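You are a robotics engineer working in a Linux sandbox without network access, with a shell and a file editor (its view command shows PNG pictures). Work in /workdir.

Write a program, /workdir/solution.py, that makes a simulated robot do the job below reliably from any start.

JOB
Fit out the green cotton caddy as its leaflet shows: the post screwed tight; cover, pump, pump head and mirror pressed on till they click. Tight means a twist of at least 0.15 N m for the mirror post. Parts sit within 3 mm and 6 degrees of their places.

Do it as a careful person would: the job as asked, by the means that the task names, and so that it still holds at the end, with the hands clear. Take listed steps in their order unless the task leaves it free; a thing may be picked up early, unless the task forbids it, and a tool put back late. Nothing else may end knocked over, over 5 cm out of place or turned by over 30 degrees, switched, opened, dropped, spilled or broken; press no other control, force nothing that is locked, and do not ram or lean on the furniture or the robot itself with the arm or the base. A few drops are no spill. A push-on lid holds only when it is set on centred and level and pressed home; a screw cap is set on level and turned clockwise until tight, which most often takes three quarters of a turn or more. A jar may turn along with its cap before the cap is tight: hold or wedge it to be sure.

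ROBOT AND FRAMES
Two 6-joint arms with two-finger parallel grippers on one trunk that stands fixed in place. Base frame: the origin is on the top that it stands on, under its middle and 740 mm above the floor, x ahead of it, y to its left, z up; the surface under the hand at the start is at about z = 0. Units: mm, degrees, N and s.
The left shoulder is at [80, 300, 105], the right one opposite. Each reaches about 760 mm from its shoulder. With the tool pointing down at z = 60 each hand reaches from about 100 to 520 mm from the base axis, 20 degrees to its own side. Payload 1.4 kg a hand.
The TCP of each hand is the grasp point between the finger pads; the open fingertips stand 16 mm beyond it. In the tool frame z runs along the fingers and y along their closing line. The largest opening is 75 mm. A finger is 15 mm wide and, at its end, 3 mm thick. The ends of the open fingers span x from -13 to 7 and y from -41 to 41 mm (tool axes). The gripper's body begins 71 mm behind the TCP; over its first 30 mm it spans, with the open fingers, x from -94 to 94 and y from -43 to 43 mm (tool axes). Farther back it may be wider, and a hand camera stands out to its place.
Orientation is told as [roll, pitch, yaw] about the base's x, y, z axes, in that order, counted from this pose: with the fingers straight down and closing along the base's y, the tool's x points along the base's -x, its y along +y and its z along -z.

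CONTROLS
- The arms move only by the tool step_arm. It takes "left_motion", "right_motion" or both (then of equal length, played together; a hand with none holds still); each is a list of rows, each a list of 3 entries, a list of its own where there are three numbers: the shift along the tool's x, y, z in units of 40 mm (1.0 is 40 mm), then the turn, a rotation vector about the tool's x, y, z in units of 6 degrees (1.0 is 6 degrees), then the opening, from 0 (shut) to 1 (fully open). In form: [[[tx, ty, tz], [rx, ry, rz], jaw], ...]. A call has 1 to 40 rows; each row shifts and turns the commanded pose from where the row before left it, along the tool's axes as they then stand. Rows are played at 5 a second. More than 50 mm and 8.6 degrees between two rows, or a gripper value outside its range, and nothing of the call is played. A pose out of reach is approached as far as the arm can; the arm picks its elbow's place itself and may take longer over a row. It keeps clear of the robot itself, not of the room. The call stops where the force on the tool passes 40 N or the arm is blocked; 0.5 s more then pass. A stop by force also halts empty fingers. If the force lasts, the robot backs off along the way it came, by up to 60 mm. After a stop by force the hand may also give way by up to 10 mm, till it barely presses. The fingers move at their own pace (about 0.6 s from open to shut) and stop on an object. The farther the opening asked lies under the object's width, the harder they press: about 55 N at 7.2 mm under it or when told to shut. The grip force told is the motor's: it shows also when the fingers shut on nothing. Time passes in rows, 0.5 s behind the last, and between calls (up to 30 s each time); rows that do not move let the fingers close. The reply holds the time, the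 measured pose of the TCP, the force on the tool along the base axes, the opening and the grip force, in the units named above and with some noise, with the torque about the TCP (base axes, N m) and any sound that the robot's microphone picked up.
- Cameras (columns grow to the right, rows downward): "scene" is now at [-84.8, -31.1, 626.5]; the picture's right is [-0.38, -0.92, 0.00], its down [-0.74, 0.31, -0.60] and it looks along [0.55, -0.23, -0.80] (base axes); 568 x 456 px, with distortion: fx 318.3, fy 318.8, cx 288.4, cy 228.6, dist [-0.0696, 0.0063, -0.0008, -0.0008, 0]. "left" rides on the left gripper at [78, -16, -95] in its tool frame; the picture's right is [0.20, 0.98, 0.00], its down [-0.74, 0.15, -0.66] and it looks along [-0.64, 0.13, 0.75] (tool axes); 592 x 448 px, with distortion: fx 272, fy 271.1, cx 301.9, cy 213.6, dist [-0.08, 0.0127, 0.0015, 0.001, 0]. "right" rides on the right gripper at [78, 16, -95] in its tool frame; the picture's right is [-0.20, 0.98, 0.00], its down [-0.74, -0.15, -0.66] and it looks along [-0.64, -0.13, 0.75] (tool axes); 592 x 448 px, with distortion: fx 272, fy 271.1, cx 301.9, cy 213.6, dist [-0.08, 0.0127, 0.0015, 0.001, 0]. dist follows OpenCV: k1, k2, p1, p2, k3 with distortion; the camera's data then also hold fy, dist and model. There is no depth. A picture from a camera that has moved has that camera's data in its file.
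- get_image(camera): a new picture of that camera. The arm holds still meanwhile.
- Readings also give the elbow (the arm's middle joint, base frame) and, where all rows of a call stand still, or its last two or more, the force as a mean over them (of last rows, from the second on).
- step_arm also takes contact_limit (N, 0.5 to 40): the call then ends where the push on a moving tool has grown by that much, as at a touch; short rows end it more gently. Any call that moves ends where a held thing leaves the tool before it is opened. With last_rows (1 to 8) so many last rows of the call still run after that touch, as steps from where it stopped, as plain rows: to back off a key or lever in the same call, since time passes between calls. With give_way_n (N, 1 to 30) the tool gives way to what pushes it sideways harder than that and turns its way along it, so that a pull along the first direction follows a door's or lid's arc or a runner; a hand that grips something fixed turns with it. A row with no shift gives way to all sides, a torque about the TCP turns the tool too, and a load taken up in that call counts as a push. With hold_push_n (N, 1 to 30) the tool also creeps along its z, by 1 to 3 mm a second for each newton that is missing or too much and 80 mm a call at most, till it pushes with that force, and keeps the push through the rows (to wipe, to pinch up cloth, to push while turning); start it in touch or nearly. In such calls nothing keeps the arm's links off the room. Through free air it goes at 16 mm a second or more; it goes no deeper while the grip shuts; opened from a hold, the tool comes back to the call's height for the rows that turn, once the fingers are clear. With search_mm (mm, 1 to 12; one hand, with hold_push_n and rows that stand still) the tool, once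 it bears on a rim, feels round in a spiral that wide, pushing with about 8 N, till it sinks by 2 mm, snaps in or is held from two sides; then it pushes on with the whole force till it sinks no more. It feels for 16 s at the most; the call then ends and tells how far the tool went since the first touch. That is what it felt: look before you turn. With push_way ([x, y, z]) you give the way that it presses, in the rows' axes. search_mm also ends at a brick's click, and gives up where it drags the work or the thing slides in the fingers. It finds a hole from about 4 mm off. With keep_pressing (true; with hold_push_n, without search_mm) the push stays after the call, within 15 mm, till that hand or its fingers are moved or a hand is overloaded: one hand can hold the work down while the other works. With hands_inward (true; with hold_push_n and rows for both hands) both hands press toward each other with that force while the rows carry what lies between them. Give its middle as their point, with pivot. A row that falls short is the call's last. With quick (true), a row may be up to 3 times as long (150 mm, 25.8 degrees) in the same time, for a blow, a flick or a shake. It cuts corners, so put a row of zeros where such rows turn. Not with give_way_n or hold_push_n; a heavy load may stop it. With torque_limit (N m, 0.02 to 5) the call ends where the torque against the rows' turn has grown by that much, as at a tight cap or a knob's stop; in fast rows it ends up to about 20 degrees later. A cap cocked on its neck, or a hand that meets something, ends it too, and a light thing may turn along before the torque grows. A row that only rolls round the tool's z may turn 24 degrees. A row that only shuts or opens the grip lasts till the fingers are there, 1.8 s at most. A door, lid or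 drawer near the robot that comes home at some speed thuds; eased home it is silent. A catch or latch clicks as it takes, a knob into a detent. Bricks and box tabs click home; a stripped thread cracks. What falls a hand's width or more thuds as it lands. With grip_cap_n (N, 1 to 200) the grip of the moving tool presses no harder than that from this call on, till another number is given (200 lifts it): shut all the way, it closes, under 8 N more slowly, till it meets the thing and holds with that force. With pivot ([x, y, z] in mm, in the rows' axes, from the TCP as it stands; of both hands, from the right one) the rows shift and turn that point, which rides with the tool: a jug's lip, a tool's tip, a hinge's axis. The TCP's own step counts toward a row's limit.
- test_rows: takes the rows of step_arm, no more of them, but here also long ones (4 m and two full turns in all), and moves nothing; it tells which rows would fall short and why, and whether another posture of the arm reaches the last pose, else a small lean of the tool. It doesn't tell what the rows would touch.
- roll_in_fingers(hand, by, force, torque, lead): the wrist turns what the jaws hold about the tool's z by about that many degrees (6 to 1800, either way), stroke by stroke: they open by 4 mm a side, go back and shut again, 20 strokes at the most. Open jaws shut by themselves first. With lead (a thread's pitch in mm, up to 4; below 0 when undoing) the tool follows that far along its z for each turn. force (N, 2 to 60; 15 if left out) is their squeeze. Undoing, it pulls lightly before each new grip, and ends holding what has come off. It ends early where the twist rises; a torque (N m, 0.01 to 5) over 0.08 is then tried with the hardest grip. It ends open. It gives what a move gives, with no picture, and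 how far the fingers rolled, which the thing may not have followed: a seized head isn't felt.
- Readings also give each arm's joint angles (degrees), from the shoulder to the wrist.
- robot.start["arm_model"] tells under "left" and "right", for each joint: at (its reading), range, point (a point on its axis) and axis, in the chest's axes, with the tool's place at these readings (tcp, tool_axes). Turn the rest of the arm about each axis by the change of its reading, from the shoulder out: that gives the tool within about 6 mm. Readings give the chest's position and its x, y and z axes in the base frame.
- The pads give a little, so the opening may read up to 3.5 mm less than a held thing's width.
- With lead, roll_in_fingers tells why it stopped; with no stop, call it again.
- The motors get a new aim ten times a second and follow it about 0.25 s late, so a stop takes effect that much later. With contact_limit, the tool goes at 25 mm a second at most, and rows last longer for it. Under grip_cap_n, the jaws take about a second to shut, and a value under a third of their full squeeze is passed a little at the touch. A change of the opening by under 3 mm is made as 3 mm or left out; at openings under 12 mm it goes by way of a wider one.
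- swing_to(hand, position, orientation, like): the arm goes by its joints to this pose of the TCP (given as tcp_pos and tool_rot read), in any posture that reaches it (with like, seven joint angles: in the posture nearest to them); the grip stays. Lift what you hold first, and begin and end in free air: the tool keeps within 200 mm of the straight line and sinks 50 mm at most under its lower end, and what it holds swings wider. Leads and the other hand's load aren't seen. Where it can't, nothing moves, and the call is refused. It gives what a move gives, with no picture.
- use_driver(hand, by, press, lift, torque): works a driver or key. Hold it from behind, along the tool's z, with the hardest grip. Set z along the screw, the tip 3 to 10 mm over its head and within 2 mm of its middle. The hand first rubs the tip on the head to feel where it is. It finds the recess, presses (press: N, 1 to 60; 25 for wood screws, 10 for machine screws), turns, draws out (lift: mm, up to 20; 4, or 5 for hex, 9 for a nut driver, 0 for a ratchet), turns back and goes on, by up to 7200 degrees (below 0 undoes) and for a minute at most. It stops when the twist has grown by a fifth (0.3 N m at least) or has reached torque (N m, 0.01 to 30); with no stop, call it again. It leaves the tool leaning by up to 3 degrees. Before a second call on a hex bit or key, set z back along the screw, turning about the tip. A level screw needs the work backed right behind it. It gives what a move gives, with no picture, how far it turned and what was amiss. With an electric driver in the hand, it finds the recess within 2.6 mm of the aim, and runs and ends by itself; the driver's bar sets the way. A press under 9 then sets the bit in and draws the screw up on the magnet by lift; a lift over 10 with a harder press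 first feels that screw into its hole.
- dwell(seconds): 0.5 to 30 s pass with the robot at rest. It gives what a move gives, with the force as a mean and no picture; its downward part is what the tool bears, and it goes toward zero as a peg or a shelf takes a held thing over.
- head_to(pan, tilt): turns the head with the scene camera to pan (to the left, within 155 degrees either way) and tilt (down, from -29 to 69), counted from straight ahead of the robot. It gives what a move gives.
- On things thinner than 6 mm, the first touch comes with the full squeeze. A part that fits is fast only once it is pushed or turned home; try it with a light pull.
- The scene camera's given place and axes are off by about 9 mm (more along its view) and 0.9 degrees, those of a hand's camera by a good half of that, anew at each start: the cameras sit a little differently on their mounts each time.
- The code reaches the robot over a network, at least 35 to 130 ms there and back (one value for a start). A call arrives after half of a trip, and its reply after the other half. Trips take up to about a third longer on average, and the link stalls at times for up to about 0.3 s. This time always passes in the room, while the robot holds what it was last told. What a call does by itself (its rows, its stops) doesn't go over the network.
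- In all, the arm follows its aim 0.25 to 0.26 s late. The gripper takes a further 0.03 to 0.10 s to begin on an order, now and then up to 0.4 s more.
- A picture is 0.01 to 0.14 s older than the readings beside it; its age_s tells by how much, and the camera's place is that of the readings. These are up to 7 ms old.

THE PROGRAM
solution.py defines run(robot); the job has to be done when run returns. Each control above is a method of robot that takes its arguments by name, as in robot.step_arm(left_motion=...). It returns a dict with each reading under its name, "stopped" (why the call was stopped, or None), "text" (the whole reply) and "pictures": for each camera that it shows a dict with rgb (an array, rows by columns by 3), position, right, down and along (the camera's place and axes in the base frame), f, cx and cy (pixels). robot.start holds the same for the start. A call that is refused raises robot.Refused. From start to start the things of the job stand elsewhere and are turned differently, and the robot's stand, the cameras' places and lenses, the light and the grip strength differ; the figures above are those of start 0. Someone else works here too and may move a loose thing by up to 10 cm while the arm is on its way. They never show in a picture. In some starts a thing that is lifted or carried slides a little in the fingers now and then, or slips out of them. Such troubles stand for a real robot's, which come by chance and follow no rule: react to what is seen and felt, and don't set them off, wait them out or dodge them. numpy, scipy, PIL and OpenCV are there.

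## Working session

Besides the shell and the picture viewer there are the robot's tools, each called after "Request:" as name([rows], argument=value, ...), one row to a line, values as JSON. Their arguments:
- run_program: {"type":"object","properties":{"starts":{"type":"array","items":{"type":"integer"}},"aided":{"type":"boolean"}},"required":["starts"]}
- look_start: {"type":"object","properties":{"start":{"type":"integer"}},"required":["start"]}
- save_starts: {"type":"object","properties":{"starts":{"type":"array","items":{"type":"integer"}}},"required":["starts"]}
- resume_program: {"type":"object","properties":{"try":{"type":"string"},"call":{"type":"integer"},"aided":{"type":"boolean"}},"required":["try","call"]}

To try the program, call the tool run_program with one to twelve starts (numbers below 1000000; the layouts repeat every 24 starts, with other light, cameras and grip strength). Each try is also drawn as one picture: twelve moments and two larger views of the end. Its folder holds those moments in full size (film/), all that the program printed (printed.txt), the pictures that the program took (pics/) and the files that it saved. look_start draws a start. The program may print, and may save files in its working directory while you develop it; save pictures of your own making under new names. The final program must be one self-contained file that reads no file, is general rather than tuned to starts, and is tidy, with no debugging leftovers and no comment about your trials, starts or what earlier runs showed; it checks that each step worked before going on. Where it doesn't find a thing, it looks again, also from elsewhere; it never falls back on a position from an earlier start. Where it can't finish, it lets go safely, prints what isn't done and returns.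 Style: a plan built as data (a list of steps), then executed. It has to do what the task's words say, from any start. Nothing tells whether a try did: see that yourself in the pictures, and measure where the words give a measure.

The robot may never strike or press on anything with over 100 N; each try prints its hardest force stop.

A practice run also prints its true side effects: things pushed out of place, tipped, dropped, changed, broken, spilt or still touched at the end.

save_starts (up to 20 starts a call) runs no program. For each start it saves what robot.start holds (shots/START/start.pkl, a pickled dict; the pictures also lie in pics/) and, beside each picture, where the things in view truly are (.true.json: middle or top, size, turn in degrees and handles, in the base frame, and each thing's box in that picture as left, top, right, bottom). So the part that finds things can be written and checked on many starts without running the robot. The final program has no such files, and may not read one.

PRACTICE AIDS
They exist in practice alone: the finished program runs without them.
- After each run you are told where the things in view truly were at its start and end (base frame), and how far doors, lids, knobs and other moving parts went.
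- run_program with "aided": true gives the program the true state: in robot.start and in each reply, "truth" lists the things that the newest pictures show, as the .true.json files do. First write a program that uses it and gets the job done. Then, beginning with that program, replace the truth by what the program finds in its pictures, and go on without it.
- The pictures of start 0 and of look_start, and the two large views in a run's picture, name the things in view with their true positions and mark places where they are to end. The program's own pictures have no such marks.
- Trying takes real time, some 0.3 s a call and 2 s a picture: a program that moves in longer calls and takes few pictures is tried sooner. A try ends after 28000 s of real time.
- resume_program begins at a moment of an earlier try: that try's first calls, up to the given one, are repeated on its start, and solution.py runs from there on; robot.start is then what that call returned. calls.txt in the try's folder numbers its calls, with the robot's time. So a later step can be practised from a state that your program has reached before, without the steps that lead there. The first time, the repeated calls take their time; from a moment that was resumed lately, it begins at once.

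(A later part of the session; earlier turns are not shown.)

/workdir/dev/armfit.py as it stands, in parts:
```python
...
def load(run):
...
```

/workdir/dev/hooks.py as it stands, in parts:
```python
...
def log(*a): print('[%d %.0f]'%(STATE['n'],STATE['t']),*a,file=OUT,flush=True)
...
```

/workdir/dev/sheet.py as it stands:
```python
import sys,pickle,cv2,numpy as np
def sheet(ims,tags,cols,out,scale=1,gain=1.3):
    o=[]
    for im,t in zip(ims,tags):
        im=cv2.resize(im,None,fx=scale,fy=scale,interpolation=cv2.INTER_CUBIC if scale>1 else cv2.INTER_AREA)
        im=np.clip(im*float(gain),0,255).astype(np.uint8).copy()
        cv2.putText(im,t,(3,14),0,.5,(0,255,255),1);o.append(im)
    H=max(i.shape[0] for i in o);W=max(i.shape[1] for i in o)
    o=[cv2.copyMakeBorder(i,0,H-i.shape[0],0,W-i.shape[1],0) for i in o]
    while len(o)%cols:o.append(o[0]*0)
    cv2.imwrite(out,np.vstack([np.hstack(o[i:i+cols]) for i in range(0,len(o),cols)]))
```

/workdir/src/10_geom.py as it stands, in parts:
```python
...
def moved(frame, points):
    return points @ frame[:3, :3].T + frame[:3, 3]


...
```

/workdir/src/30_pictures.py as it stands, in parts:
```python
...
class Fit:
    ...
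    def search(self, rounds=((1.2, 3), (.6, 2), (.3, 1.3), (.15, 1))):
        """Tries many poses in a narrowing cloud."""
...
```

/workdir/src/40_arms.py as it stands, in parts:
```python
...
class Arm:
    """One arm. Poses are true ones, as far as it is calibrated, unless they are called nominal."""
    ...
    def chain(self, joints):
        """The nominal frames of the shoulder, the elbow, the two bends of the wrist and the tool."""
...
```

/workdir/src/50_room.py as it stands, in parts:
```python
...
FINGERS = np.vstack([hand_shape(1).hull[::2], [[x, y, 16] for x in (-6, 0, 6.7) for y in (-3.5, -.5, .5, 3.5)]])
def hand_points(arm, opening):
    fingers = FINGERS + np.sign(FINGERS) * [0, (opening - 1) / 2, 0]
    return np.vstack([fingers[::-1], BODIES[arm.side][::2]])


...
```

```bash
cd /workdir; cat src/55_choice.py src/60_setup.py src/70_job.py
```

```text
# ---------------------------------------------------------------- choosing a grasp

Choice = namedtuple('Choice', 'cost arm grasp release')
SPARE = 12      # how much wider than a part the fingers open


def grip_pose(grip, turn, tilt):
    """The tool's pose in a part's frame."""
    return tool_pose((0, 0, grip.height), turn, tilt) @ pose((0, 0, -grip.depth))


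def best_turn(room, arm, grip, tilt, frame, lift, spare, without):
    """The cheapest way to have the hand on a part at this pose, and lift it: the cost and the tool's pose there."""
    offset = frame[:3, 3] - arm.foot[:3, 3]
    outward = np.degrees(np.arctan2(offset[1], offset[0])) - heading(frame)
    turns = outward + np.arange(-105, 106, 15) if grip.turns is None else grip.turns
    points, options = hand_points(arm, grip.width + spare), [(np.inf, None)]
    for turn in sorted(turns, key=lambda t: abs(wrap(t - outward))):
        cost = (wrap(turn - outward) / 60) ** 2
        if cost < min(option[0] for option in options):
            tool = frame @ grip_pose(grip, turn, tilt)
            joints = arm.joints_for(np.array([raised(tool, height) for height in np.linspace(0, lift, 3)]))
            margin = arm.margin(joints).min()
            if margin > 2.5:
                wide = room.clearance(arm, joints, points[len(FINGERS):], without) / 2
                gap = min(wide, room.clearance(arm, joints, points[:len(FINGERS)], without))
                if gap > .3:
                    options.append((cost + max(0, 12 / (gap + 1) - 1) + max(0, 7 - margin) / 4, tool))
    return min(options, key=lambda option: option[0])


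def choose(room, arms, name, seat, entry):
    """The arm and the tool's poses in the part's frame for taking it and for setting it on the seat, or None."""
    grip, frame, choices = GRIPS[kind(name)], room.poses[name], []
    lift = RACK_TOP - frame[2, 3] + 15 if frame[2, 3] > 2 else 30
    for arm, tilt in product(arms, grip.tilts):
        reach = max(norm((end[:3, 3] - arm.foot[:3, 3])[:2]) for end in (frame, seat))
        cost = abs(tilt - 8) / 12 + reach / 200
        if cost < min([choice.cost for choice in choices], default=np.inf):
            taking, grasp = best_turn(room, arm, grip, tilt, frame, lift, SPARE, [name])
            if grasp is not None:
                setting, release = best_turn(room, arm, grip, tilt, seat, entry + 14, 7, [name])
                if release is not None:
                    choices.append(Choice(cost + taking + setting, arm, inv(frame) @ grasp, inv(seat) @ release))
    return min(choices, key=lambda choice: choice.cost, default=None)


# ---------------------------------------------------------------- getting ready

WORK_AREA = (110, 570, -470, 300)
PARKS = {'left': tool_pose((195, 490, 220), 50, 25), 'right': tool_pose((195, -490, 220), -50, 25)}


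def sight_caddy(picture):
    """The caddy's pose from the green patch that it makes on the table, or None."""
    x0, x1, y0, y1 = WORK_AREA
    spots = np.moveaxis(np.mgrid[x0 - 60:x1:2, y0:y1:2, 17:18], 0, -1)[:, :, 0]
    green = (sample(picture.map('green', 1), picture.project(spots)) > .5).astype(np.uint8)
    count, labels, stats, _ = cv2.connectedComponentsWithStats(green)
    if count < 2:
        return None
    patch = spots[labels == 1 + np.argmax(stats[1:, cv2.CC_STAT_AREA])][:, :2]
    middle, (wide, high), angle = cv2.minAreaRect(patch.astype(np.float32))
    fits = [Fit([picture], SHAPES['caddy'], pose((*middle, 0), (0, 0, angle + 90 * (wide < high) + turn)),
                [6, 6, 8, .5, .5, 2]).search().refine() for turn in (0, 180)]
    best = max(fits, key=lambda match: match.edges)
    return best.pose if best.edges > .45 and best.colour > .6 else None


def flattened(frame, level=0):
    return pose((*frame[:2, 3], level), (0, 0, heading(frame)))


def caddy_views(arm, room, count):
    """Varied poses of the tool from which its camera sees the whole caddy, in an order that is short to go through."""
    caddy, random = room.poses['caddy'], np.random.default_rng(1)
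    points = hand_points(arm, 75)[::2]
    places = random.uniform([150, -220, 120], [460, 220, 200], (6000, 3)) + [0, caddy[1, 3], 0]
    offsets = places - arm.foot[:3, 3]
    roll, tilt, yaw = random.uniform([-18, 0, -95], [18, 38, 95], (len(places), 3)).T
    tools = (pose(places) @ spin(2, np.degrees(np.arctan2(offsets[:, 1], offsets[:, 0]))) @ spin(0, roll)
             @ spin(1, -tilt) @ spin(2, yaw) @ DOWN)
    joints = arm.joints_for(tools)
    ends = inv(tools @ arm.camera_in_hand) @ caddy @ np.array([[-120, 0, 17, 1], [120, 0, 17, 1]]).T
    x, y = ends[:, 0] / ends[:, 2], ends[:, 1] / ends[:, 2]
    good = ((ends[:, 2] > 50) & (norm(ends[:, :3], axis=1) < 400) & (abs(x) < .95) & (y > -.7) & (y < .1)).all(1)
    joints = joints[good & (arm.margin(joints) > 6) & (norm(offsets[:, :2], axis=1) > 200)][:150]
    joints = np.array([q for q in joints if room.clearance(arm, q[None], points) > 38])
    if len(joints) < count:
        raise Trouble('the %s hand has no view of the caddy' % arm.side)
    chosen, weights = [joints[np.argmin(norm(joints - np.median(joints, 0), axis=1))]], [1, 1, 1, 1, 1.5, .5]
    while len(chosen) < count:
        chosen.append(joints[np.argmax(norm((joints[:, None] - chosen) * weights, axis=2).min(1))])
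    tour = [chosen.pop(0)]
    while chosen:
        tour.append(chosen.pop(int(np.argmin(abs(chosen - tour[-1]).max(1)))))
    return arm.tool_at(np.array(tour))


# ---------------------------------------------------------------- the job

class Job:
    def __init__(self, robot):
        self.robot, self.room = robot, Room()
        self.arms = {side: Arm(robot, side) for side in ('right', 'left')}
        self.scene_error, self.fitted = np.eye(4), []

    def overview(self):
        data = self.robot.get_image(camera='scene')['pictures']['scene']
        return Picture(data, self.scene_error @ camera_pose(data))

    def travel(self, arm, goal, load=None, without=(), wanted=16):
        for leg in self.room.route(arm, goal, load, without, wanted):
            if not arm.play(leg):
                raise Trouble('the %s arm was stopped on its way' % arm.side)

    def park(self, arm):
        self.travel(arm, PARKS[arm.side], wanted=25)

    def stand_clear(self):
        """Lifts both hands from wherever they start and swings them out of the scene camera's way."""
        for arm in self.arms.values():
            start = arm.tool()
            lifted = tool_pose(start[:3, 3] + [20, 0, 85], heading(start @ DOWN), 25)
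            arm.play(arm.line(raised(start, 15)))
            arm.play(arm.line(lifted))
            arm.play(Room.sweep(arm, arm.joints_for(lifted), arm.joints_for(PARKS[arm.side]), 0))
        self.robot.head_to(pan=-10, tilt=52)

    def find_caddy(self):
        picture = self.overview()
        found = sight_caddy(picture)
        if found is None:
            raise Trouble('the caddy is not to be seen')
        self.room.poses['caddy'] = flattened(found)
        self.scene_error = self.room.poses['caddy'] @ inv(found) @ self.scene_error

    def calibrate(self, arm):
        caddy, sights, pictures = self.room.poses['caddy'], [], []
        for tool in caddy_views(arm, self.room, 10):
            self.travel(arm, tool, wanted=20 if sights else 35)
            arm.settle(tool, within=2)
            picture = arm.look()
            arm.mounts.append(twist(inv(arm.chain(arm.joints())[-1]) @ camera_pose(picture.data)))
            picture.blockers = np.vstack([picture.blockers, self.room.blockers(['caddy'])])
            guess = caddy
            for spread in ([8, 8, 8, 3, 3, 3],) * (2 if len(sights) < 3 else 0) + ([4, 4, 4, 1.5, 1.5, 1.5],):
                match = Fit([picture], SHAPES['caddy'], guess, spread, picture.camera).search().refine()
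                guess = match.pose
            if match.edges > .6 and match.seen > 150:
                pictures.append(picture)
                sights.append((picture.joints, inv(picture.camera) @ match.pose))
                arm.calibrate(sights, caddy)
        arm.mount = untwist(np.mean(arm.mounts, 0))
        sights = [(arm.solve(camera_pose(p.data) @ inv(arm.mount)), seen) for p, (_, seen) in zip(pictures, sights)]
        misfits = arm.calibrate(sights, caddy)
        still = Picture(dict(picture.data, rgb=np.mean([p.data['rgb'] for p in pictures], 0)), np.eye(4), picture.gain)
        fingers = Fit([still], hand_shape(75), inv(arm.camera_in_hand),
                      [1.5, 1.5, 2, .1, .1, .1], floor=-999).search().refine()
        arm.camera_in_hand = inv(fingers.pose)
        self.park(arm)
        return misfits


    # ---- measuring

    def look(self, arm, without=()):
        picture = arm.look()
        picture.fingers = picture.blockers
        return picture

    def measure(self, picture, name, spread, guess=None, about=None, also=None, search=True):
        """Fits a thing to a hand's picture, minding what stands in front of it."""
        guess = self.room.poses[name] if guess is None else guess
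        picture.blockers = np.vstack([picture.fingers, self.room.blockers([name])] + [also] * (also is not None))
        fit = Fit([picture], SHAPES[kind(name)], guess, spread, about)
        return (fit.search() if search else fit).refine()

    def move_caddy(self, frame):
        change = frame @ inv(self.room.poses['caddy'])
        for name in ['caddy'] + self.fitted:
            self.room.poses[name] = change @ self.room.poses[name]

    def follow_caddy(self, picture, near, also=None):
        match = self.measure(picture, 'caddy', [3, 3, .8, .2, .2, 1], about=near, also=also)
        log('  caddy', twist(inv(self.room.poses['caddy']) @ match.pose), np.round(match[1:], 2).tolist())
        if match.edges < .5 or match.seen < 80:
            raise Trouble('the caddy is not where it was')
        self.move_caddy(match.pose)

    def follow_part(self, picture, name, width):
        racked, flat = self.room.poses[name][2, 3] > 2, GRIPS[kind(name)].turns is not None
        spread = [width, width, .5, .1, .1, 6 * flat]
        if racked and name in ('brush', 'spatula'):
            spread[3:5] = 4, 4
        match = self.measure(picture, name, spread)
        log('  part', twist(inv(self.room.poses[name]) @ match.pose), np.round(match[1:], 2).tolist())
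        if match.edges < .35:
            raise Trouble('the %s is not where it was' % name)
        self.room.poses[name] = match.pose

    def in_hand(self, picture, name, held):
        about = picture.tool @ pose((0, 0, GRIPS[kind(name)].depth))
        match = self.measure(picture, name, [1.5, .7, 2, 1, 3, 1], picture.tool @ held, about)
        log('  held', twist(inv(about) @ match.pose @ inv(held) @ inv(picture.tool) @ about), np.round(match[1:], 2).tolist())
        if match.edges < .3:
            raise Trouble('the %s is not in the hand as it should be' % name)
        return inv(picture.tool) @ match.pose

    # ---- handling

    def seat(self, step):
        return self.room.poses[step.host] @ pose(step.seat)

    def fetch(self, step, choice):
        name, arm, grip = step.part, choice.arm, GRIPS[kind(step.part)]
        for other in self.arms.values():
            if other is not arm and norm(other.tool()[:3, 3] - PARKS[other.side][:3, 3]) > 50:
                self.park(other)
        arm.grip(grip.width + SPARE)
        above = SHAPES[kind(name)].height - grip.height + 25
        while arm.margin(arm.joints_for(raised(self.room.poses[name] @ choice.grasp, above))) < 2.5:
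            above -= 3
        self.travel(arm, raised(self.room.poses[name] @ choice.grasp, above))
        self.follow_part(self.look(arm), name, 5)
        arm.settle(raised(self.room.poses[name] @ choice.grasp, above - 5))
        self.follow_part(self.look(arm), name, 2)
        arm.slide(self.room.poses[name] @ choice.grasp)
        picture = self.look(arm)
        self.follow_part(picture, name, 1.5)
        held = inv(picture.tool) @ self.room.poses[name]
        log('  grasp off', twist(inv(choice.grasp) @ inv(held)))
        held = pose((0, -(held @ [0, 0, grip.height, 1])[1], 0)) @ held
        arm.grip(0, grip.force)
        width = arm.grip(0, grip.force)
        log('  width', width, arm.reading('grip_force'))
        rest = self.room.poses.pop(name)
        arm.slide(raised(arm.tool_at(arm.target), RACK_TOP - rest[2, 3] + 12 if rest[2, 3] > 2 else 20), 10)
        return self.in_hand(self.look(arm), name, held)

    def aim_at_seat(self, step, choice, held):
        """Brings the held part over its seat; gives its pose in the hand and the tool's pose at the seat."""
        arm, shape = choice.arm, SHAPES[kind(step.part)]
        turn = choice.release @ inv(choice.grasp)

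        def goal():
            return self.seat(step) @ turn @ inv(held)

        self.travel(arm, raised(goal(), step.entry + 12), moved(held, shape.hull), wanted=12)
        for number in range(4):
            hover = raised(goal(), step.entry + (9 if number == 0 else 5))
            arm.settle(hover, SETTLE if number == 0 else GENTLE, .5)
            picture = self.look(arm)
            held = self.in_hand(picture, step.part, held)
            self.follow_caddy(picture, self.seat(step), shape.opaque @ inv(picture.tool @ held))
            off = twist(inv(self.seat(step) @ turn) @ picture.tool @ held)
            log('  hover', off)
            if number and norm(off[:2]) < .6:
                break
        return held, goal()

    def set_down(self, step, choice, held):
        arm = choice.arm
        held, goal = self.aim_at_seat(step, choice, held)
        point = self.seat(step)[:3, 3]
        for height in ([step.entry - 4] if step.entry - step.short > 8 else []) + [step.short]:
            arm.slide(raised(goal, height), 3)
            log('  down', height, twist(inv(self.seat(step)) @ arm.tool() @ held)[:3], arm.reading('ft_force'))
        for force in {'press': (5, 10, 15, 20, 25, 30, 0), 'set': (3, 0), 'screw': (5, 0)}[step.finish] if not step.short else ():
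            arm.push(point, [force] * 3)
            log('  push', force, twist(inv(self.seat(step)) @ arm.tool() @ held)[:3], arm.reading('ft_force'))
        self.in_hand(self.look(arm), step.part, held)
        if step.finish == 'screw':
            self.screw(step, arm)
        arm.play(arm.joints()[None])
        arm.grip(GRIPS[kind(step.part)].width + 7)
        self.room.poses[step.part] = self.seat(step) @ choice.release @ inv(choice.grasp)
        self.fitted.append(step.part)
        lift = SHAPES[kind(step.part)].height - GRIPS[kind(step.part)].height + 25
        while arm.margin(arm.joints_for(raised(arm.tool(), lift))) < 2.5 and lift > 5:
            lift -= 3
        arm.slide(raised(arm.tool(), lift), 8)
        picture = self.look(arm)
        self.follow_caddy(picture, self.seat(step))
        match = self.measure(picture, step.part, [1, 1, 3, 1.5, 1.5, 1])
        log('  seated', twist(inv(self.room.poses[step.part]) @ match.pose), np.round(match[1:], 2).tolist())

    def screw(self, step, arm):
        other = self.arms['left']
        spot = self.room.poses['caddy'] @ pose((-97, 0, 4))
        offset = spot[:3, 3] - other.foot[:3, 3]
        tool = tool_pose(spot[:3, 3], np.degrees(np.arctan2(offset[1], offset[0])), 12) @ pose((-3, 0, -16))
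        other.grip(0, 20)
        self.travel(other, raised(tool, 30))
        other.slide(tool)
        other.push(spot[:3, 3], [4, 8, 8])
        log('  holding', other.reading('ft_force'))
        for _ in range(2):
            arm.reply = self.robot.roll_in_fingers(hand=arm.side, by=1080, force=15, torque=.2, lead=1)
            log('  rolled', twist(inv(self.seat(step)) @ arm.tool()), arm.reading('width'))
            self.look(arm)
            if 'twist' in arm.reply['text']:
                break
        arm.lose_aim()
        other.slide(raised(tool, 40))

    def do(self, step):
        choice = choose(self.room, self.arms.values(), step.part, raised(self.seat(step), step.short),
                        step.entry - step.short)
        if choice is None:
            raise Trouble('no hand can bring the %s to its place' % step.part)
        log('STEP', step.part, choice.arm.side, 'tilt', round(lean(choice.grasp @ DOWN)), 'cost', round(choice.cost, 1))
        self.set_down(step, choice, self.fetch(step, choice))
```

```bash
cd /workdir; cat dev/x2.py dev/hooks.py dev/lib.py dev/build.sh dev/t4.py; sed -n 30,47p dev/dims.py
```

```text
def main(robot):
    job=Job(robot);job.stand_clear();job.find_caddy();aided_survey(job)
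    if abs(STATE['truth']['caddy base'][0]['centre'][0]-STATE.get('probe',0))<2 or 1:
        A=job.arms['right'];R=[]
        for tilt,yaw,z in product((0,15,30),(0,90),(30,100,170)):
            rs=np.arange(260,90,-10);T=[tool_pose((60+r,-300,z),yaw,tilt) for r in rs]
            rows=[];aim=A.aim
            for g in T:
                d=twist(inv(aim)@g);rows.append([list(d[:3]/40),list(d[3:]/6),1]);aim=g
            try:R.append((tilt,yaw,z,A.solve(np.array(T)),robot.test_rows(right_motion=rows)['text']))
            except Exception as e:R.append((tilt,yaw,z,None,str(e)))
        LOG['reach']=R
    for arm in job.arms.values():
        log(arm.side,'misfits',job.calibrate(arm))
    for step in PLAN:
        STATE['quiet']=[k for k,v in NAMES.items() if v==kind(step.part)][0]
        try: job.do(step)
        except Trouble as e:
            log('TROUBLE',e)
            if 'no hand' not in str(e): raise
            continue
        tp=true_poses(STATE['last']);C=dict(tp).get('caddy')
        if C is not None: log('  true',[(twist(inv(C)@T)[:3],t['tilt']) for (n,T),t in zip(tp,[t for t in STATE['last'] if t['name'] in NAMES]) if n==kind(step.part)])
    for arm in job.arms.values():job.park(arm)
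# ---- development hooks
import pickle,time as _time,traceback
np.set_printoptions(precision=1,suppress=True,linewidth=220)
OUT=open('out.txt','w');LOG=dict(calls=[],fits=[],pics=[]);STATE=dict(truth={},t=0,n=0)
def log(*a): print('[%d %.0f]'%(STATE['n'],STATE['t']),*a,file=OUT,flush=True)
class Spy:
    def __init__(s,r):
        s.r=r;s.start=r.start;s.Refused=r.Refused;s.note(r.start)
    def note(s,rd):
        seen={}
        for t in rd.get('truth',[]) or []:
            seen.setdefault(t['name'],[]).append(t)
        for n,l in seen.items():
            old=STATE['truth'].get(n)
            if old and len(old)==len(l)==1 and abs(np.array(old[0]['centre'])-l[0]['centre']).max()>1.5 and not STATE.get('quiet')==n:log('   TRUTH',n,old[0]['centre'],'->',l[0]['centre'],'yaw',l[0]['yaw'],'tilt',l[0]['tilt'])
            if not old or len(l)>=len(old):STATE['truth'][n]=l
        STATE['last']=rd.get('truth')
    def __getattr__(s,name):
        def f(**k):
            rd=getattr(s.r,name)(**k);STATE['t']=rd.get('t',STATE['t']);STATE['n']+=name!='test_rows'
            if name=='get_image':
                s.note(rd);d=rd['pictures'][k['camera']];d['id']=len(LOG['pics']);LOG['pics'].append(dict(data=dict(d,rgb=cv2.imencode('.png',d['rgb'])[1]),truth=rd.get('truth'),n=STATE['n']))
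            else:
                LOG['calls'].append(dict(name=name,k=k,n=STATE['n'],rd={a:b for a,b in rd.items() if a not in('pictures','truth')}))
                extra=[l for l in rd['text'].split('\n') if not l.startswith(('t:','left_','right_','chest','head pan','truth')) and 'joints allow' not in l]
                if (extra or rd.get('stopped')) and name!='test_rows':log('   SAYS',name,rd.get('stopped'),' | '.join(extra)[:400])
            return rd
        return f
_refine=Fit.refine
def _logged(self,*a,**k):
    m=_refine(self,*a,**k);name=next((n for n,s in SHAPES.items() if s is self.shape),'hand')
    LOG['fits'].append(dict(name=name,n=STATE['n'],match=tuple(m),guess=self.about@self.local,about=self.about,basis=self.basis,floor=self.floor,pics=[dict(id=p.data.get('id'),camera=p.camera,gain=p.gain,blockers=p.blockers.astype(np.float32),tool=getattr(p,'tool',None)) for p in self.pictures]))
    return m
Fit.refine=_logged
def truth_world(job):
    tp=true_poses([t for l in STATE['truth'].values() for t in l]);return tp
def aided_survey(job):
    tp=truth_world(job);C=dict(tp)['caddy'];E=STATE['E']=job.room.poses['caddy']@inv(C);k=0
    for n,T in tp:
        if n=='pads':k+=1;n='pads %d'%k
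        if n!='caddy':job.room.poses[n]=E@T
    a,b=job.room.poses['pump'][:2,3],job.room.poses['mirror'][:2,3]
    job.room.poses['rack']=pose((*a,0),(0,0,np.degrees(np.arctan2(*(b-a)[::-1]))))@pose((78,0,0))
    log('gauge',twist(E))
def run(robot):
    t0=_time.time()
    try: main(Spy(robot))
    except Exception: log(traceback.format_exc());print(traceback.format_exc()[-600:])
    finally: log('real s',round(_time.time()-t0));pickle.dump(LOG,open('log.pkl','wb'))
import glob,pickle,sys,time
for _f in sorted(glob.glob('/workdir/src/*.py'))+['/workdir/dev/dims.py']: exec(compile(open(_f).read(),_f,'exec'))
from sheet import sheet
np.set_printoptions(precision=2,suppress=True,linewidth=200)
def camT(d):
    u,_,v=np.linalg.svd(np.array([d['right'],d['down'],d['along']]).T);return pose(d['position'],u@v)
def draw(p,items,scale=3,pad=25,size=None):
    im=cv2.resize(np.clip(p.rgb[:,:,::-1]*1.15,0,255).astype(np.uint8),None,fx=scale,fy=scale,interpolation=cv2.INTER_CUBIC);U=[]
    for sh,T in items:
        w=p.edges(sh,T);ok=p.unblocked(w.points,T);U.append(w.pixels[ok])
        for u,o in zip(w.pixels[ok],w.outline[ok]):cv2.circle(im,tuple(((u+.5)*scale).astype(int)),1,(0,0,255) if o else (255,255,0),-1)
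    U=np.vstack(U)
    if len(U) and pad:
        a=np.maximum(0,(U.min(0)-pad)*scale).astype(int);b=((U.max(0)+pad)*scale).astype(int);im=im[a[1]:b[1],a[0]:b[0]]
    if size:
        k=size/max(im.shape[:2]);im=cv2.resize(im,None,fx=k,fy=k,interpolation=cv2.INTER_AREA)
    return im[::-1,::-1].copy() if p.rgb.shape[1]==592 else im
#!/bin/bash
# build.sh [extra dev file]: solution.py = sources (+ hooks + the dev file)
cd /workdir
if [ -z "$1" ]; then cat src/*.py > solution.py; else
 { cat src/*.py; echo; echo 'true_run=globals().get("run")'; sed -n '/^NAMES=/,$p' dev/dims.py; cat dev/hooks.py "$@"; } > solution.py; fi
python -c "import ast;ast.parse(open('solution.py').read())"
from lib import *
import json
class R: pass
tab={}
for i in range(20):
    r=R();r.start=pickle.load(open(f'shots/{i}/start.pkl','rb'));tp=true_poses(json.load(open(f'shots/{i}/pics/000_scene.true.json'))['things'])
    room=Room();k=0
    for n,T in tp:
        if n=='pads':k+=1;n='pads %d'%k
        room.poses[n]=T
    if 'pump' in room.poses and 'mirror' in room.poses:
        a,b=room.poses['pump'][:2,3],room.poses['mirror'][:2,3];room.poses['rack']=pose((*a,0),(0,0,np.degrees(np.arctan2(*(b-a)[::-1]))))@pose((78,0,0))
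    arms=[Arm(r,h) for h in('right','left')];t=time.time()
    for st in PLAN:
        seat=room.poses[st.host]@pose(st.seat)
        if st.part not in room.poses:txt='?'
        else:
            c=choose(room,arms,st.part,raised(seat,st.short),st.entry-st.short)
            txt='--' if c is None else '%s%d:%.0f'%(c.arm.side[0],round(lean(c.grasp@DOWN)),c.cost)
        tab.setdefault(st.part,[]).append(txt);room.poses[st.part]=seat
print(time.time()-t)
for n,l in tab.items():print('%-8s'%n,' '.join('%-6s'%x for x in l))
    if n=='pump':return Shape(drum(0,g.c0,g.tr,'white'),drum(g.c0,g.c1,g.cr,'white'),drum(g.c1,g.n1,g.nr,'white'),drum(g.n1,g.h,g.sr,'white'))
    if n=='cover':return Shape(drum(0,g.h,g.r,'clear'))
    if n=='head':return Shape(drum(0,g.z,g.nr,'black'),drum(g.z,g.h,g.r,'black'))
    if n=='lid':return Shape(drum(0,g.z0,g.pr,'wood'),drum(g.z0,g.z1,g.r,'wood'),drum(g.z1,g.h,g.kr,'wood'))
    if n=='spatula':
        c=[(z,w,g.t,.5,0,0) for z,w in((0,g.w),(g.z0,g.w),(g.z1,g.pw),(g.z2,g.pw),(g.h,g.tw))]
        return Shape(*[Solid(a,b,'orange',rims=(a is c[0],b is c[-1])) for a,b in zip(c,c[1:])])
    if n=='brush':return Shape(drum(0,g.f0,g.r,'purple'),drum(g.f0,g.f1,g.fr,'brass'),drum(g.f1,g.zm,g.r1,'tan',g.rm,rims=NO),drum(g.zm,g.z2,g.rm,'tan',g.r2,rims=NO),drum(g.z2,g.h,g.r2,'tan',g.r3,rims=NO))
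    if n=='mirror':
        F=pose((0,0,g.c))@spin(0,90)
        return Shape(drum(0,g.z,g.sr,'black',rims=(True,False)),drum(-g.t,g.t,g.r,'black',frame=F),drum(-g.t-.5,g.t+.5,g.g,'glass',frame=F))
NAMES={'caddy base':'caddy','ring dish':'dish','pad tube':'tube','bud pot':'pot','toner bottle':'bottle','cotton pad stack':'pads','cotton bud bundle':'bundle','tube lid':'lid','face brush':'brush','cream spatula':'spatula','mirror post':'post','toner pump':'pump','bud cover':'cover','pump head':'head','swivel mirror':'mirror'}
def true_poses(truth):
    o=[]
    for t in truth:
        if t['name'] in NAMES:
            n=NAMES[t['name']];o.append((n,pose((*t['centre'][:2],t['foot_top_z'][0]),(0,0,t['yaw']))))
    return o
```

```bash
cd /workdir; ls runs/009_start18 runs/009_start18/film; grep -v '^\[.*\] *$' runs/009_start18/out.txt | cut -c1-330 | tail -70
```

```text
runs/009_start18:
calls.txt
film
film.png
log.pkl
out.txt
pics
printed.txt
solution.py

runs/009_start18/film:
00_0s.png
01_19s.png
02_37s.png
03_62s.png
04_82s.png
05_110s.png
06_131s.png
07_167s.png
08_196s.png
09_245s.png
10_287s.png
11_375s.png
[77 185] STEP dish right tilt 5 cost 3.1
[89 207]   width 50.3 19.5
[107 232] STEP post right tilt 0 cost 2.6
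[119 250]   width 21.1 28.2
[149 331]    SAYS roll_in_fingers the arm has no room for the strokes fingers rolled: 103.0 | strokes: 5 | stopped: the arm has no room for the strokes
[149 331]   rolled [  1.9   1.6  86.8  -3.7 179.6  -0.5] 21.4
[151 361]    SAYS roll_in_fingers the arm has no room for the strokes fingers rolled: 3.0 | strokes: 3 | stopped: the arm has no room for the strokes
[151 361]   rolled [  6.    2.2  85.5  -1.6 179.9  -2.5] 21.4
[157 366] STEP pot right tilt 10 cost 4.1
[160 375] TROUBLE there is no free way for the right hand
[160 375] Traceback (most recent call last):
  File "solution.py", line 1278, in run
    try: main(Spy(robot))
         ~~~~^^^^^^^^^^^^
  File "solution.py", line 1297, in main
    try: job.do(step)
         ~~~~~~^^^^^^
  File "solution.py", line 1220, in do
    self.set_down(step, choice, self.fetch(step, choice))
                                ~~~~~~~~~~^^^^^^^^^^^^^^
  File "solution.py", line 1131, in fetch
    self.travel(arm, raised(self.room.poses[name] @ choice.grasp, above))
    ~~~~~~~~~~~^^^^^^^^^^^^^^^^^^^^^^^^^^^^^^^^^^^^^^^^^^^^^^^^^^^^^^^^^^
  File "solution.py", line 1020, in travel
    for leg in self.room.route(arm, goal, load, without, wanted):
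               ~~~~~~~~~~~~~~~^^^^^^^^^^^^^^^^^^^^^^^^^^^^^^^^^^
  File "solution.py", line 879, in route
    raise Trouble('there is no free way for the %s hand' % arm.side)
<run_path>.Trouble: there is no free way for the right hand

[160 375] real s 258
```

```bash
cd /workdir; cut -c1-220 runs/009_start18/out.txt | head -75; echo; grep -E 'SAYS|rolled|holding' runs/009_start8/out.txt | cut -c1-250
```

```text
[8 12] gauge [-2.8  2.   0.   0.   0.   0.1]
[44 104] right misfits [0.8 1.2 2.8 0.6 1.  0.9 0.5 0.7 0.7 1.3]
[77 185] left misfits [1.1 0.7 1.5 0.6 0.7 0.7 0.9 0.7 0.5 0.9]
[77 185] STEP dish right tilt 5 cost 3.1
[81 193]   part [-2.4 -0.1 -0.7 -0.1 -0.   0. ] [0.68, 0.92, 239.0]
[85 202]   part [ 0.9  0.6  0.  -0.1  0.   0. ] [0.76, 0.91, 218.0]
[87 204]   part [ 0.5  0.2 -0.2 -0.1  0.  -0. ] [0.73, 0.9, 248.0]
[87 204]   grasp off [-2.   1.1 -0.9 -0.1 -0.3  0.1]
[89 207]   width 50.3 19.5
[91 208]   held [-1.7 -0.4 -1.3 -0.  -0.  -0. ] [0.58, 0.94, 284.0]
[96 219]   held [ 0.   0.  -0.1 -0.   0.1  0. ] [0.58, 0.93, 287.0]
[96 219]   caddy [-1.3  0.4 -0.3 -0.1  0.2  0.1] [0.72, 0.92, 594.0]
[96 219]   hover [ 0.7 -2.2 23.9 -0.2 -0.2 -0.1]
[98 222]   held [-0.1 -0.   0.2  0.  -0.2 -0. ] [0.59, 0.92, 284.0]
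[98 222]   caddy [-0.3  0.4 -0.1 -0.   0.1 -0.1] [0.68, 0.93, 667.0]
[98 222]   hover [ 0.   0.3 19.6  0.2 -0.1 -0. ]
[99 224]   down 10 [-0.4 -0.2 10.1] [ 0.7 -0.8  2.4]
[100 226]   down 0 [ 0.2 -0.1  1.4] [0.1 0.8 2.8]
[101 227]   push 3 [ 0.2 -0.1  1.4] [-0.4  1.1  2.4]
[102 228]   push 0 [ 0.2 -0.1  1.5] [-0.6  0.3  1.1]
[103 228]   held [ 0.2  0.  -0.3 -0.1  0.3  0. ] [0.6, 0.82, 284.0]
[107 232]   caddy [ 0.1 -0.   0.1  0.1  0.   0. ] [0.67, 0.89, 657.0]
[107 232]   seated [-0.  -0.4  1.9 -0.5 -0.1 -0. ] [0.67, 0.85, 252.0]
[107 232]   true [(array([98.6, 12.4, 19. ]), 0)]
[107 232] STEP post right tilt 0 cost 2.6
[112 238]   part [-0.1  0.8  0.1 -0.1  0.  -0. ] [0.67, 0.99, 182.0]
[115 245]   part [ 0.  -0.7  0.1 -0.1 -0.   0. ] [0.65, 0.99, 189.0]
[117 247]   part [-0.7  0.2 -0.1 -0.  -0.   0. ] [0.65, 0.88, 232.0]
[117 247]   grasp off [-1.1  0.1 -0.4 -0.  -0.2  0.1]
[119 250]   width 21.1 28.2
[121 251]   held [-1.  -0.6 -0.  -0.2  0.1 -0. ] [0.62, 0.83, 223.0]
[126 262]   held [-0.5 -0.2  0.6 -0.2  0.3 -0. ] [0.52, 0.81, 213.0]
[126 262]   caddy [ 1.2 -1.1 -0.2  0.1 -0.1  0. ] [0.79, 0.96, 467.0]
[126 262]   hover [-0.9  2.1 18.9 -0.4  0.1  0.2]
[130 270]   held [ 0.   0.  -0.1  0.  -0.1 -0. ] [0.5, 0.79, 213.0]
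[130 270]   caddy [ 0.3  0.1  0.5 -0.  -0.  -0.1] [0.82, 0.96, 437.0]
[130 270]   hover [-0.2  1.  15.4  0.2  0.2 -0. ]
[134 278]   held [-0.1 -0.   0.1  0.1  0.1 -0. ] [0.5, 0.8, 213.0]
[134 278]   caddy [-0.1  0.1 -0.1  0.  -0.   0. ] [0.8, 0.97, 457.0]
[134 278]   hover [-0.4  0.6 16.1 -0.  -0.   0.1]
[138 285]   held [ 0.1  0.  -0.1 -0.  -0.   0. ] [0.52, 0.8, 214.0]
[138 285]   caddy [ 0.1  0.   0.3 -0.   0.  -0.1] [0.79, 0.96, 445.0]
[138 285]   hover [ 0.2 -0.3 16.2  0.1  0.1 -0.1]
[139 287]   down 7 [-1.4  1.   9. ] [-0.2  0.1  0.8]
[140 288]   down 0 [-1.3  2.   4.4] [1.6 1.9 3.3]
[141 290]   push 5 [-1.6  2.2  4.5] [1.  1.5 5.1]
[142 291]   push 0 [-1.3  2.2  4.7] [3.9 3.1 2.8]
[143 291]   held [ 0.   0.  -0.2 -0.1  1.2  0. ] [0.58, 0.82, 189.0]
[148 304]   holding [ 1.6 -0.2  8.4]
[149 331]    SAYS roll_in_fingers the arm has no room for the strokes fingers rolled: 103.0 | strokes: 5 | stopped: the arm has no room for the strokes
[149 331]   rolled [  1.9   1.6  86.8  -3.7 179.6  -0.5] 21.4
[151 361]    SAYS roll_in_fingers the arm has no room for the strokes fingers rolled: 3.0 | strokes: 3 | stopped: the arm has no room for the strokes
[151 361]   rolled [  6.    2.2  85.5  -1.6 179.9  -2.5] 21.4
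[157 366]   caddy [ 0.2  1.3  0.8 -0.1 -0.  -0.2] [0.77, 0.94, 222.0]
[157 366]   seated [ 0.   0.2  4.6 -0.3  0.3  0. ] [0.66, 0.88, 205.0]
[157 366]   true [(array([99.6, 12.5, 27. ]), 0)]
[157 366] STEP pot right tilt 10 cost 4.1
[160 375] TROUBLE there is no free way for the right hand
[160 375] Traceback (most recent call last):
  File "solution.py", line 1278, in run
    try: main(Spy(robot))
         ~~~~^^^^^^^^^^^^
  File "solution.py", line 1297, in main
    try: job.do(step)
         ~~~~~~^^^^^^
  File "solution.py", line 1220, in do
    self.set_down(step, choice, self.fetch(step, choice))
                                ~~~~~~~~~~^^^^^^^^^^^^^^
  File "solution.py", line 1131, in fetch
    self.travel(arm, raised(self.room.poses[name] @ choice.grasp, above))
    ~~~~~~~~~~~^^^^^^^^^^^^^^^^^^^^^^^^^^^^^^^^^^^^^^^^^^^^^^^^^^^^^^^^^^
  File "solution.py", line 1020, in travel
    for leg in self.room.route(arm, goal, load, without, wanted):
               ~~~~~~~~~~~~~~~^^^^^^^^^^^^^^^^^^^^^^^^^^^^^^^^^^
  File "solution.py", line 879, in route

[131 279]   holding [-0.4  2.1  8.5]
[132 337]    SAYS roll_in_fingers the grip shut on nothing fingers rolled: 101.0 | strokes: 3 | stopped: the grip shut on nothing
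[132 337]   rolled [ 15.7   8.8  80.1 -36.3 175.6  -0.9] 0.0
[134 340]    SAYS roll_in_fingers the jaws are shut, and hold nothing fingers rolled: 0.0 | strokes: 0 | stopped: the jaws are shut, and hold nothing
[134 340]   rolled [ 15.7   8.8  80.  -36.3 175.6  -0.9] 0.0
```

```bash
cd /workdir/dev; cat > r1.py <<'E'
from lib import *
L=pickle.load(open('../runs/009_start18/log.pkl','rb'))
for tilt,yaw,z,q,t in L['reach']:
    print(tilt,yaw,z,t[:420].replace('\n',' | '))
    if q is not None: print('    q2',q[::2,1].round(),'q3',q[::2,2].round(),'q4',q[::2,3].round())
    if tilt==15 and z==170 and yaw==0: break
E
python r1.py
```

```text
0 0 30 right hand would fall short: row 12, 13, 14, 15, 16, 17 (row 12: the arm would meet the robot's body; short by 11.0 mm and 0.0 degrees; no clear posture reaches the last pose from here; it does with the tool turned by [-21.0, 21.0, 0.0] degrees about the base axes)
    q2 [ 11.   7.   3.  -2.  -6. -11. -16. -21. -27.] q3 [115. 120. 124. 129. 133. 137. 140. 144. 147.] q4 [54. 54. 53. 53. 54. 54. 56. 57. 60.]
0 0 100 right hand would fall short: row 17 (row 17: the arm would meet the robot's body; short by 7.0 mm and 0.0 degrees; no clear posture reaches the last pose from here; it does with the tool turned by [-15.0, 0.0, 0.0] degrees about the base axes)
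    q2 [  7.   3.  -1.  -6. -10. -15. -19. -24. -29.] q3 [103. 107. 112. 116. 120. 123. 126. 129. 132.] q4 [70. 70. 70. 70. 71. 72. 73. 75. 77.]
0 0 170 right hand would fall short: row 13, 14, 15, 16, 17 (row 13: joint 4 at its end (1 is at the shoulder); short by 10.0 mm and 0.0 degrees; no clear posture reaches the last pose from here; it does with the tool turned by [0.0, -15.0, 0.0] degrees about the base axes)
    q2 [  8.   3.  -1.  -5. -10. -14. -18. -22. -27.] q3 [ 86.  91.  95.  99. 103. 106. 109. 112. 114.] q4 [86. 86. 86. 86. 87. 87. 89. 90. 92.]
0 90 30 right hand would fall short: row 15, 16, 17 (row 15: the arm would meet the robot's body; short by 10.0 mm and 0.0 degrees; no clear posture reaches the last pose from here; it does with the tool turned by [0.0, 30.0, 0.0] degrees about the base axes)
    q2 [  3.  -2.  -6. -11. -16. -21. -26. -31. -37.] q3 [124. 129. 133. 136. 140. 143. 146. 149. 151.] q4 [53. 53. 54. 54. 56. 57. 60. 62. 66.]
0 90 100 right hand would fall short: row 17 (row 17: the arm would meet the robot's body; short by 13.0 mm and 0.0 degrees; no clear posture reaches the last pose from here)
    q2 [ -1.  -6. -10. -15. -19. -24. -28. -33. -38.] q3 [112. 116. 120. 123. 126. 129. 131. 134. 135.] q4 [70. 70. 71. 72. 73. 75. 77. 79. 82.]
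0 90 170 right hand would fall short: row 9, 10, 11, 12, 13, 14, 15, 16, 17 (row 9: joint 4 at its end (1 is at the shoulder); short by 11.0 mm and 0.0 degrees; no clear posture reaches the last pose from here)
    q2 [ -1.  -5. -10. -14. -18. -22. -26. -30. -34.] q3 [ 95.  99. 103. 106. 109. 112. 114. 116. 118.] q4 [86. 86. 86. 87. 89. 90. 92. 94. 96.]
15 0 30 right hand would fall short: row 8, 9, 10, 11, 12, 13, 14, 15, 16, 17 (row 8: the arm would meet the robot's body; short by 6.0 mm and 0.0 degrees; no clear posture reaches the last pose from here)
    q2 [ -3.  -7. -12. -17. -22. -28. -34. -40. -46.] q3 [129. 133. 137. 140. 144. 147. 149. 151. 153.] q4 [39. 40. 40. 42. 44. 46. 50. 54. 58.]
15 0 100 right hand would fall short: row 13, 14, 15, 16, 17 (row 13: the arm would meet the robot's body; short by 5.0 mm and 0.0 degrees; no clear posture reaches the last pose from here; it does with the tool turned by [-14.0, 0.0, -4.0] degrees about the base axes)
    q2 [ -7. -11. -16. -20. -25. -30. -35. -40. -45.] q3 [116. 120. 123. 126. 129. 131. 134. 135. 137.] q4 [56. 57. 58. 59. 61. 63. 66. 69. 73.]
15 0 170 every row is in reach
    q2 [ -6. -10. -15. -19. -23. -27. -31. -36. -40.] q3 [ 99. 103. 106. 109. 112. 114. 116. 118. 119.] q4 [72. 72. 73. 75. 76. 78. 81. 83. 86.]
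```

View /workdir/runs/009_start8/film.png

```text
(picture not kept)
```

```bash
cd /workdir/dev; cat > r1.py <<'E'
from lib import *
import re
L=pickle.load(open('../runs/009_start18/log.pkl','rb'))
for tilt,yaw,z,q,t in L['reach']:
    m=re.search(r'\(row (\d+): ([^;]*); short by ([\d.]+)',t)
    if m:
        k=int(m.group(1))-1
        print(tilt,yaw,z,m.group(2)[:30],m.group(3),'last ok',q[k-1].round(),'first bad',q[k].round())
    else: print(tilt,yaw,z,t[:50],q[-1].round())
for c in L['calls']:
    if 140<=c['n']<=152: print(c['n'],c['name'],c['rd']['t'],c['rd']['right_joint angles'],c['rd']['right_tcp_pos'],c['rd']['right_tool_rot'],c['rd']['right_ft_torque'])
print([c['rd']['text'] for c in L['calls'] if c['name']=='roll_in_fingers'][0])
r=pickle.load(open('../shots/0/start.pkl','rb'));print(r['arm_model']['right']['range'])
E
python r1.py; cat ../runs/009_start8/printed.txt | tail -20; sed -n 128,135p ../runs/009_start8/calls.txt | cut -c1-200
```

```text
0 0 30 the arm would meet the robot's 11.0 last ok [ -0. -11. 137.  54.  90.  -0.] first bad [ -0. -13. 138.  55.  90.  -0.]
0 0 100 the arm would meet the robot's 7.0 last ok [ -0. -27. 131.  76.  90.  -0.] first bad [ -0. -29. 132.  77.  90.  -0.]
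0 0 170 joint 4 at its end (1 is at th 10.0 last ok [ -0. -16. 108.  88.  90.  -0.] first bad [ -0. -18. 109.  89.  90.  -0.]
0 90 30 the arm would meet the robot's 10.0 last ok [ 19. -28. 148.  61.  90. -71.] first bad [ 20. -31. 149.  62.  90. -70.]
0 90 100 the arm would meet the robot's 13.0 last ok [ 22. -35. 135.  81.  90. -68.] first bad [ 24. -38. 135.  82.  90. -66.]
0 90 170 joint 4 at its end (1 is at th 11.0 last ok [ 13. -16. 108.  88.  90. -77.] first bad [ 14. -18. 109.  89.  90. -76.]
15 0 30 the arm would meet the robot's 6.0 last ok [ -0. -17. 140.  42.  90.  -0.] first bad [ -0. -20. 142.  43.  90.  -0.]
15 0 100 the arm would meet the robot's 5.0 last ok [ -0. -32. 133.  65.  90.  -0.] first bad [ -0. -35. 134.  66.  90.  -0.]
15 0 170 every row is in reach [ -0. -40. 119.  86.  90.  -0.]
15 90 30 the arm would meet the robot's 13.0 last ok [ -0. -31. 147.  64.  75. -90.] first bad [ -0. -34. 149.  65.  75. -90.]
15 90 100 the arm would meet the robot's 5.0 last ok [ -0. -35. 133.  82.  75. -90.] first bad [ -0. -37. 134.  83.  75. -90.]
15 90 170 joint 4 at its end (1 is at th 12.0 last ok [ -0. -12. 104.  88.  75. -90.] first bad [ -0. -14. 106.  89.  75. -90.]
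30 0 30 the arm would meet the robot's 7.0 last ok [ -0. -30. 151.  29.  90.  -0.] first bad [ -0. -33. 152.  31.  90.  -0.]
30 0 100 the arm would meet the robot's 11.0 last ok [ -0. -38. 138.  50.  90.  -0.] first bad [ -0. -41. 139.  52.  90.  -0.]
30 0 170 every row is in reach [ -0. -54. 124.  80.  90.  -0.]
30 90 30 the arm would meet the robot's 11.0 last ok [ -19.  -24.  146.   69.   62. -112.] first bad [ -21.  -27.  147.   71.   62. -113.]
30 90 100 joint 4 at its end (1 is at th 4.0 last ok [ -19.  -27.  131.   87.   62. -112.] first bad [ -21.  -29.  132.   88.   62. -113.]
30 90 170 joint 4 at its end (1 is at th 22.0 last ok [ -24.  -30.  117.  107.   63. -117.] first bad [ -10.    0.   94.   91.   60. -101.]
140 step_arm 288.5 [34.8, 7.8, 0.0, 100.0, 73.2, 87.6, -0.5] [269.1, -146.6, 109.7] [2.4, 0.9, 35.3] [-0.09, -0.08, 0.02]
141 step_arm 289.6 [34.8, 7.7, 0.0, 100.0, 73.1, 87.6, -0.4] [269.2, -146.5, 109.6] [2.4, 0.9, 35.3] [-0.06, 0.0, 0.02]
142 step_arm 290.8 [34.8, 7.6, 0.0, 100.1, 73.1, 87.6, -0.5] [269.2, -146.9, 109.9] [2.4, 0.8, 35.3] [-0.08, 0.04, 0.0]
144 step_arm 295.8 [34.9, 7.6, 0.0, 100.1, 73.1, 87.6, -0.5] [269.0, -146.6, 109.9] [2.4, 0.8, 35.3] [-0.1, 0.08, 0.02]
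145 step_arm 300.4 [34.8, 7.6, 0.0, 100.1, 73.1, 87.6, -0.5] [269.0, -146.6, 109.9] [2.4, 0.8, 35.3] [-0.11, 0.04, -0.02]
146 step_arm 301.6 [34.8, 7.6, 0.0, 100.1, 73.1, 87.6, -0.5] [268.9, -146.6, 109.9] [2.4, 0.8, 35.4] [-0.01, 0.07, -0.02]
147 step_arm 303.4 [34.8, 7.6, 0.0, 100.1, 73.1, 87.6, -0.5] [268.9, -146.6, 109.9] [2.4, 0.8, 35.4] [-0.03, 0.09, -0.01]
148 step_arm 304.5 [34.8, 7.6, 0.0, 100.1, 73.1, 87.6, -0.5] [268.9, -146.6, 109.8] [2.4, 0.7, 35.4] [-0.04, 0.08, 0.04]
149 roll_in_fingers 331.4 [25.6, -5.7, 0.0, 113.9, 74.1, 87.8, 117.6] [271.1, -148.1, 108.9] [-3.1, 0.9, -92.0] [-0.12, 0.03, 0.03]
151 roll_in_fingers 360.7 [24.3, -5.2, 0.0, 113.8, 74.7, 87.0, 117.6] [271.4, -152.3, 107.8] [-4.4, 1.1, -93.4] [-0.13, -0.11, -0.05]
t: 331.4
left_tcp_pos: [259.8, 53.8, 22.8]
left_tool_rot: [-3.2, -11.9, -47.3]
left_ft_force: [1.3, 0.6, 7.9]
left_ft_torque: [0.04, 0.04, -0.02]
left_width: 0.0
left_grip_force: 10.1
left_joint angles: [49.2, 12.4, 0.0, 113.7, 41.9, 87.2, 1.8]
left_elbow: [110.0, 242.2, 363.0]
right_tcp_pos: [271.1, -148.1, 108.9]
right_tool_rot: [-3.1, 0.9, -92.0]
right_ft_force: [-0.6, 1.8, -0.1]
right_ft_torque: [-0.12, 0.03, 0.03]
right_width: 21.4
right_grip_force: 10.3
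right_joint angles: [25.6, -5.7, 0.0, 113.9, 74.1, 87.8, 117.6]
right_elbow: [54.1, -303.0, 367.9]
chest position: [0.0, 0.1, 105.0]
chest axes: [[1.0, 0.0, 0.0001], [0.0, 1.0, 0.0], [-0.0001, 0.0, 1.0]]
head pan, tilt: [-9.9, 52.0]
fingers rolled: 103.0
strokes: 5
stopped: the arm has no room for the strokes
[[-148.0, 173.0], [-88.0, 118.0], [0.0, 0.0], [2.0, 175.0], [-88.0, 88.0], [2.0, 178.0], [-118.0, 118.0]]
        ~~~~~~~~~~^^^^^^^^^^^^^^
  File "solution.py", line 1126, in fetch
    self.park(other)
    ~~~~~~~~~^^^^^^^
  File "solution.py", line 1025, in park
    self.travel(arm, PARKS[arm.side], wanted=25)
    ~~~~~~~~~~~^^^^^^^^^^^^^^^^^^^^^^^^^^^^^^^^^
  File "solution.py", line 1020, in travel
    for leg in self.room.route(arm, goal, load, without, wanted):
               ~~~~~~~~~~~~~~~^^^^^^^^^^^^^^^^^^^^^^^^^^^^^^^^^^
  File "solution.py", line 879, in route
    raise Trouble('there is no free way for the %s hand' % arm.side)
<run_path>.Trouble: there is no free way for the right hand

128 240.2 s get_image
129 242.6 s step_arm
130 242.7 s get_image
131 245.0 s step_arm
132 246.3 s step_arm
133 247.3 s step_arm
134 247.4 s get_image
135 249.7 s step_arm
```

```bash
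cd /workdir/dev; cat > r1.py <<'E'
from lib import *
import re
L=pickle.load(open('../runs/009_start18/log.pkl','rb'))
class R:pass
r=R();r.start=pickle.load(open('../shots/18/start.pkl','rb'));A=Arm(r,'right')
print(A.foot[:3,3],A.lengths,A.bend,A.flange[:3,3])
def seg(P,a,b):
    k=np.clip((P-a)@(b-a)/((b-a)@(b-a)),0,1);return norm(P-a-k[:,None]*(b-a),axis=1)
for tilt,yaw,z,q,t in L['reach']:
    m=re.search(r'\(row (\d+): ([^;]*); short by ([\d.]+)',t)
    k=int(m.group(1))-1 if m else len(q)-1
    if m and 'body' in m.group(2):
      o=[]
      for j in (k-1,k):
        sh,el,wr,sd,to=A.chain(q[j]);P=moved(to,hand_points(A,75));F=P[:len(FINGERS)];B=P[len(FINGERS):]
        base=(A.foot[:3,3]*[1,1,0],A.foot[:3,3]);up=(sh[:3,3],el[:3,3])
        o+=[seg(F,*base).min(),seg(B,*base).min(),seg(F,*up).min(),seg(B,*up).min()]
      print(tilt,yaw,z,m.group(3),np.round(o))
for p in L['pics']:
    if p['n']>=135:
        print(p['n'],[t for t in p['truth'] if t['name']=='mirror post'])
E
python r1.py
```

```text
[  60.  -299.9  105. ] [ 20.   264.08 252.21  74.08] -13.760161211037612 [ 44.04   0.02 166.22]
0 0 30 11.0 [158.  62. 140.  43. 148.  52. 131.  33.]
0 0 100 7.0 [110.  74.  93.  26. 101.  73.  84.  20.]
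0 90 30 10.0 [62. 85. 45. 67. 52. 75. 36. 57.]
0 90 100 13.0 [64. 84. 47. 68. 55. 77. 38. 61.]
15 0 30 6.0 [182.  76. 164.  56. 173.  66. 154.  46.]
15 0 100 5.0 [142.  58. 124.  37. 133.  52. 115.  30.]
15 90 30 13.0 [62. 85. 43. 65. 52. 75. 34. 55.]
15 90 100 5.0 [73. 92. 55. 76. 64. 84. 45. 68.]
30 0 30 7.0 [179.  63. 161.  45. 169.  53. 152.  35.]
30 0 100 11.0 [165.  64. 147.  46. 156.  55. 138.  38.]
30 90 30 11.0 [62. 85. 43. 66. 52. 75. 34. 56.]
138 [{'name': 'mirror post', 'centre': [268.0, -143.0, 87.0], 'size': [24.0, 24.0, 97.0], 'yaw': -83.0, 'tilt': 1, 'foot_top_z': [38.0, 136.0]}]
143 [{'name': 'mirror post', 'centre': [269.0, -142.0, 75.0], 'size': [24.0, 24.0, 97.0], 'yaw': -82.0, 'tilt': 0, 'foot_top_z': [27.0, 124.0]}]
150 [{'name': 'mirror post', 'centre': [270.0, -142.0, 75.0], 'size': [24.0, 24.0, 97.0], 'yaw': 179.0, 'tilt': 0, 'foot_top_z': [27.0, 124.0]}]
152 [{'name': 'mirror post', 'centre': [270.0, -142.0, 75.0], 'size': [24.0, 24.0, 97.0], 'yaw': 179.0, 'tilt': 0, 'foot_top_z': [27.0, 124.0]}]
157 [{'name': 'mirror post', 'centre': [270.0, -142.0, 75.0], 'size': [24.0, 24.0, 97.0], 'yaw': 179.0, 'tilt': 0, 'foot_top_z': [27.0, 124.0]}]
```

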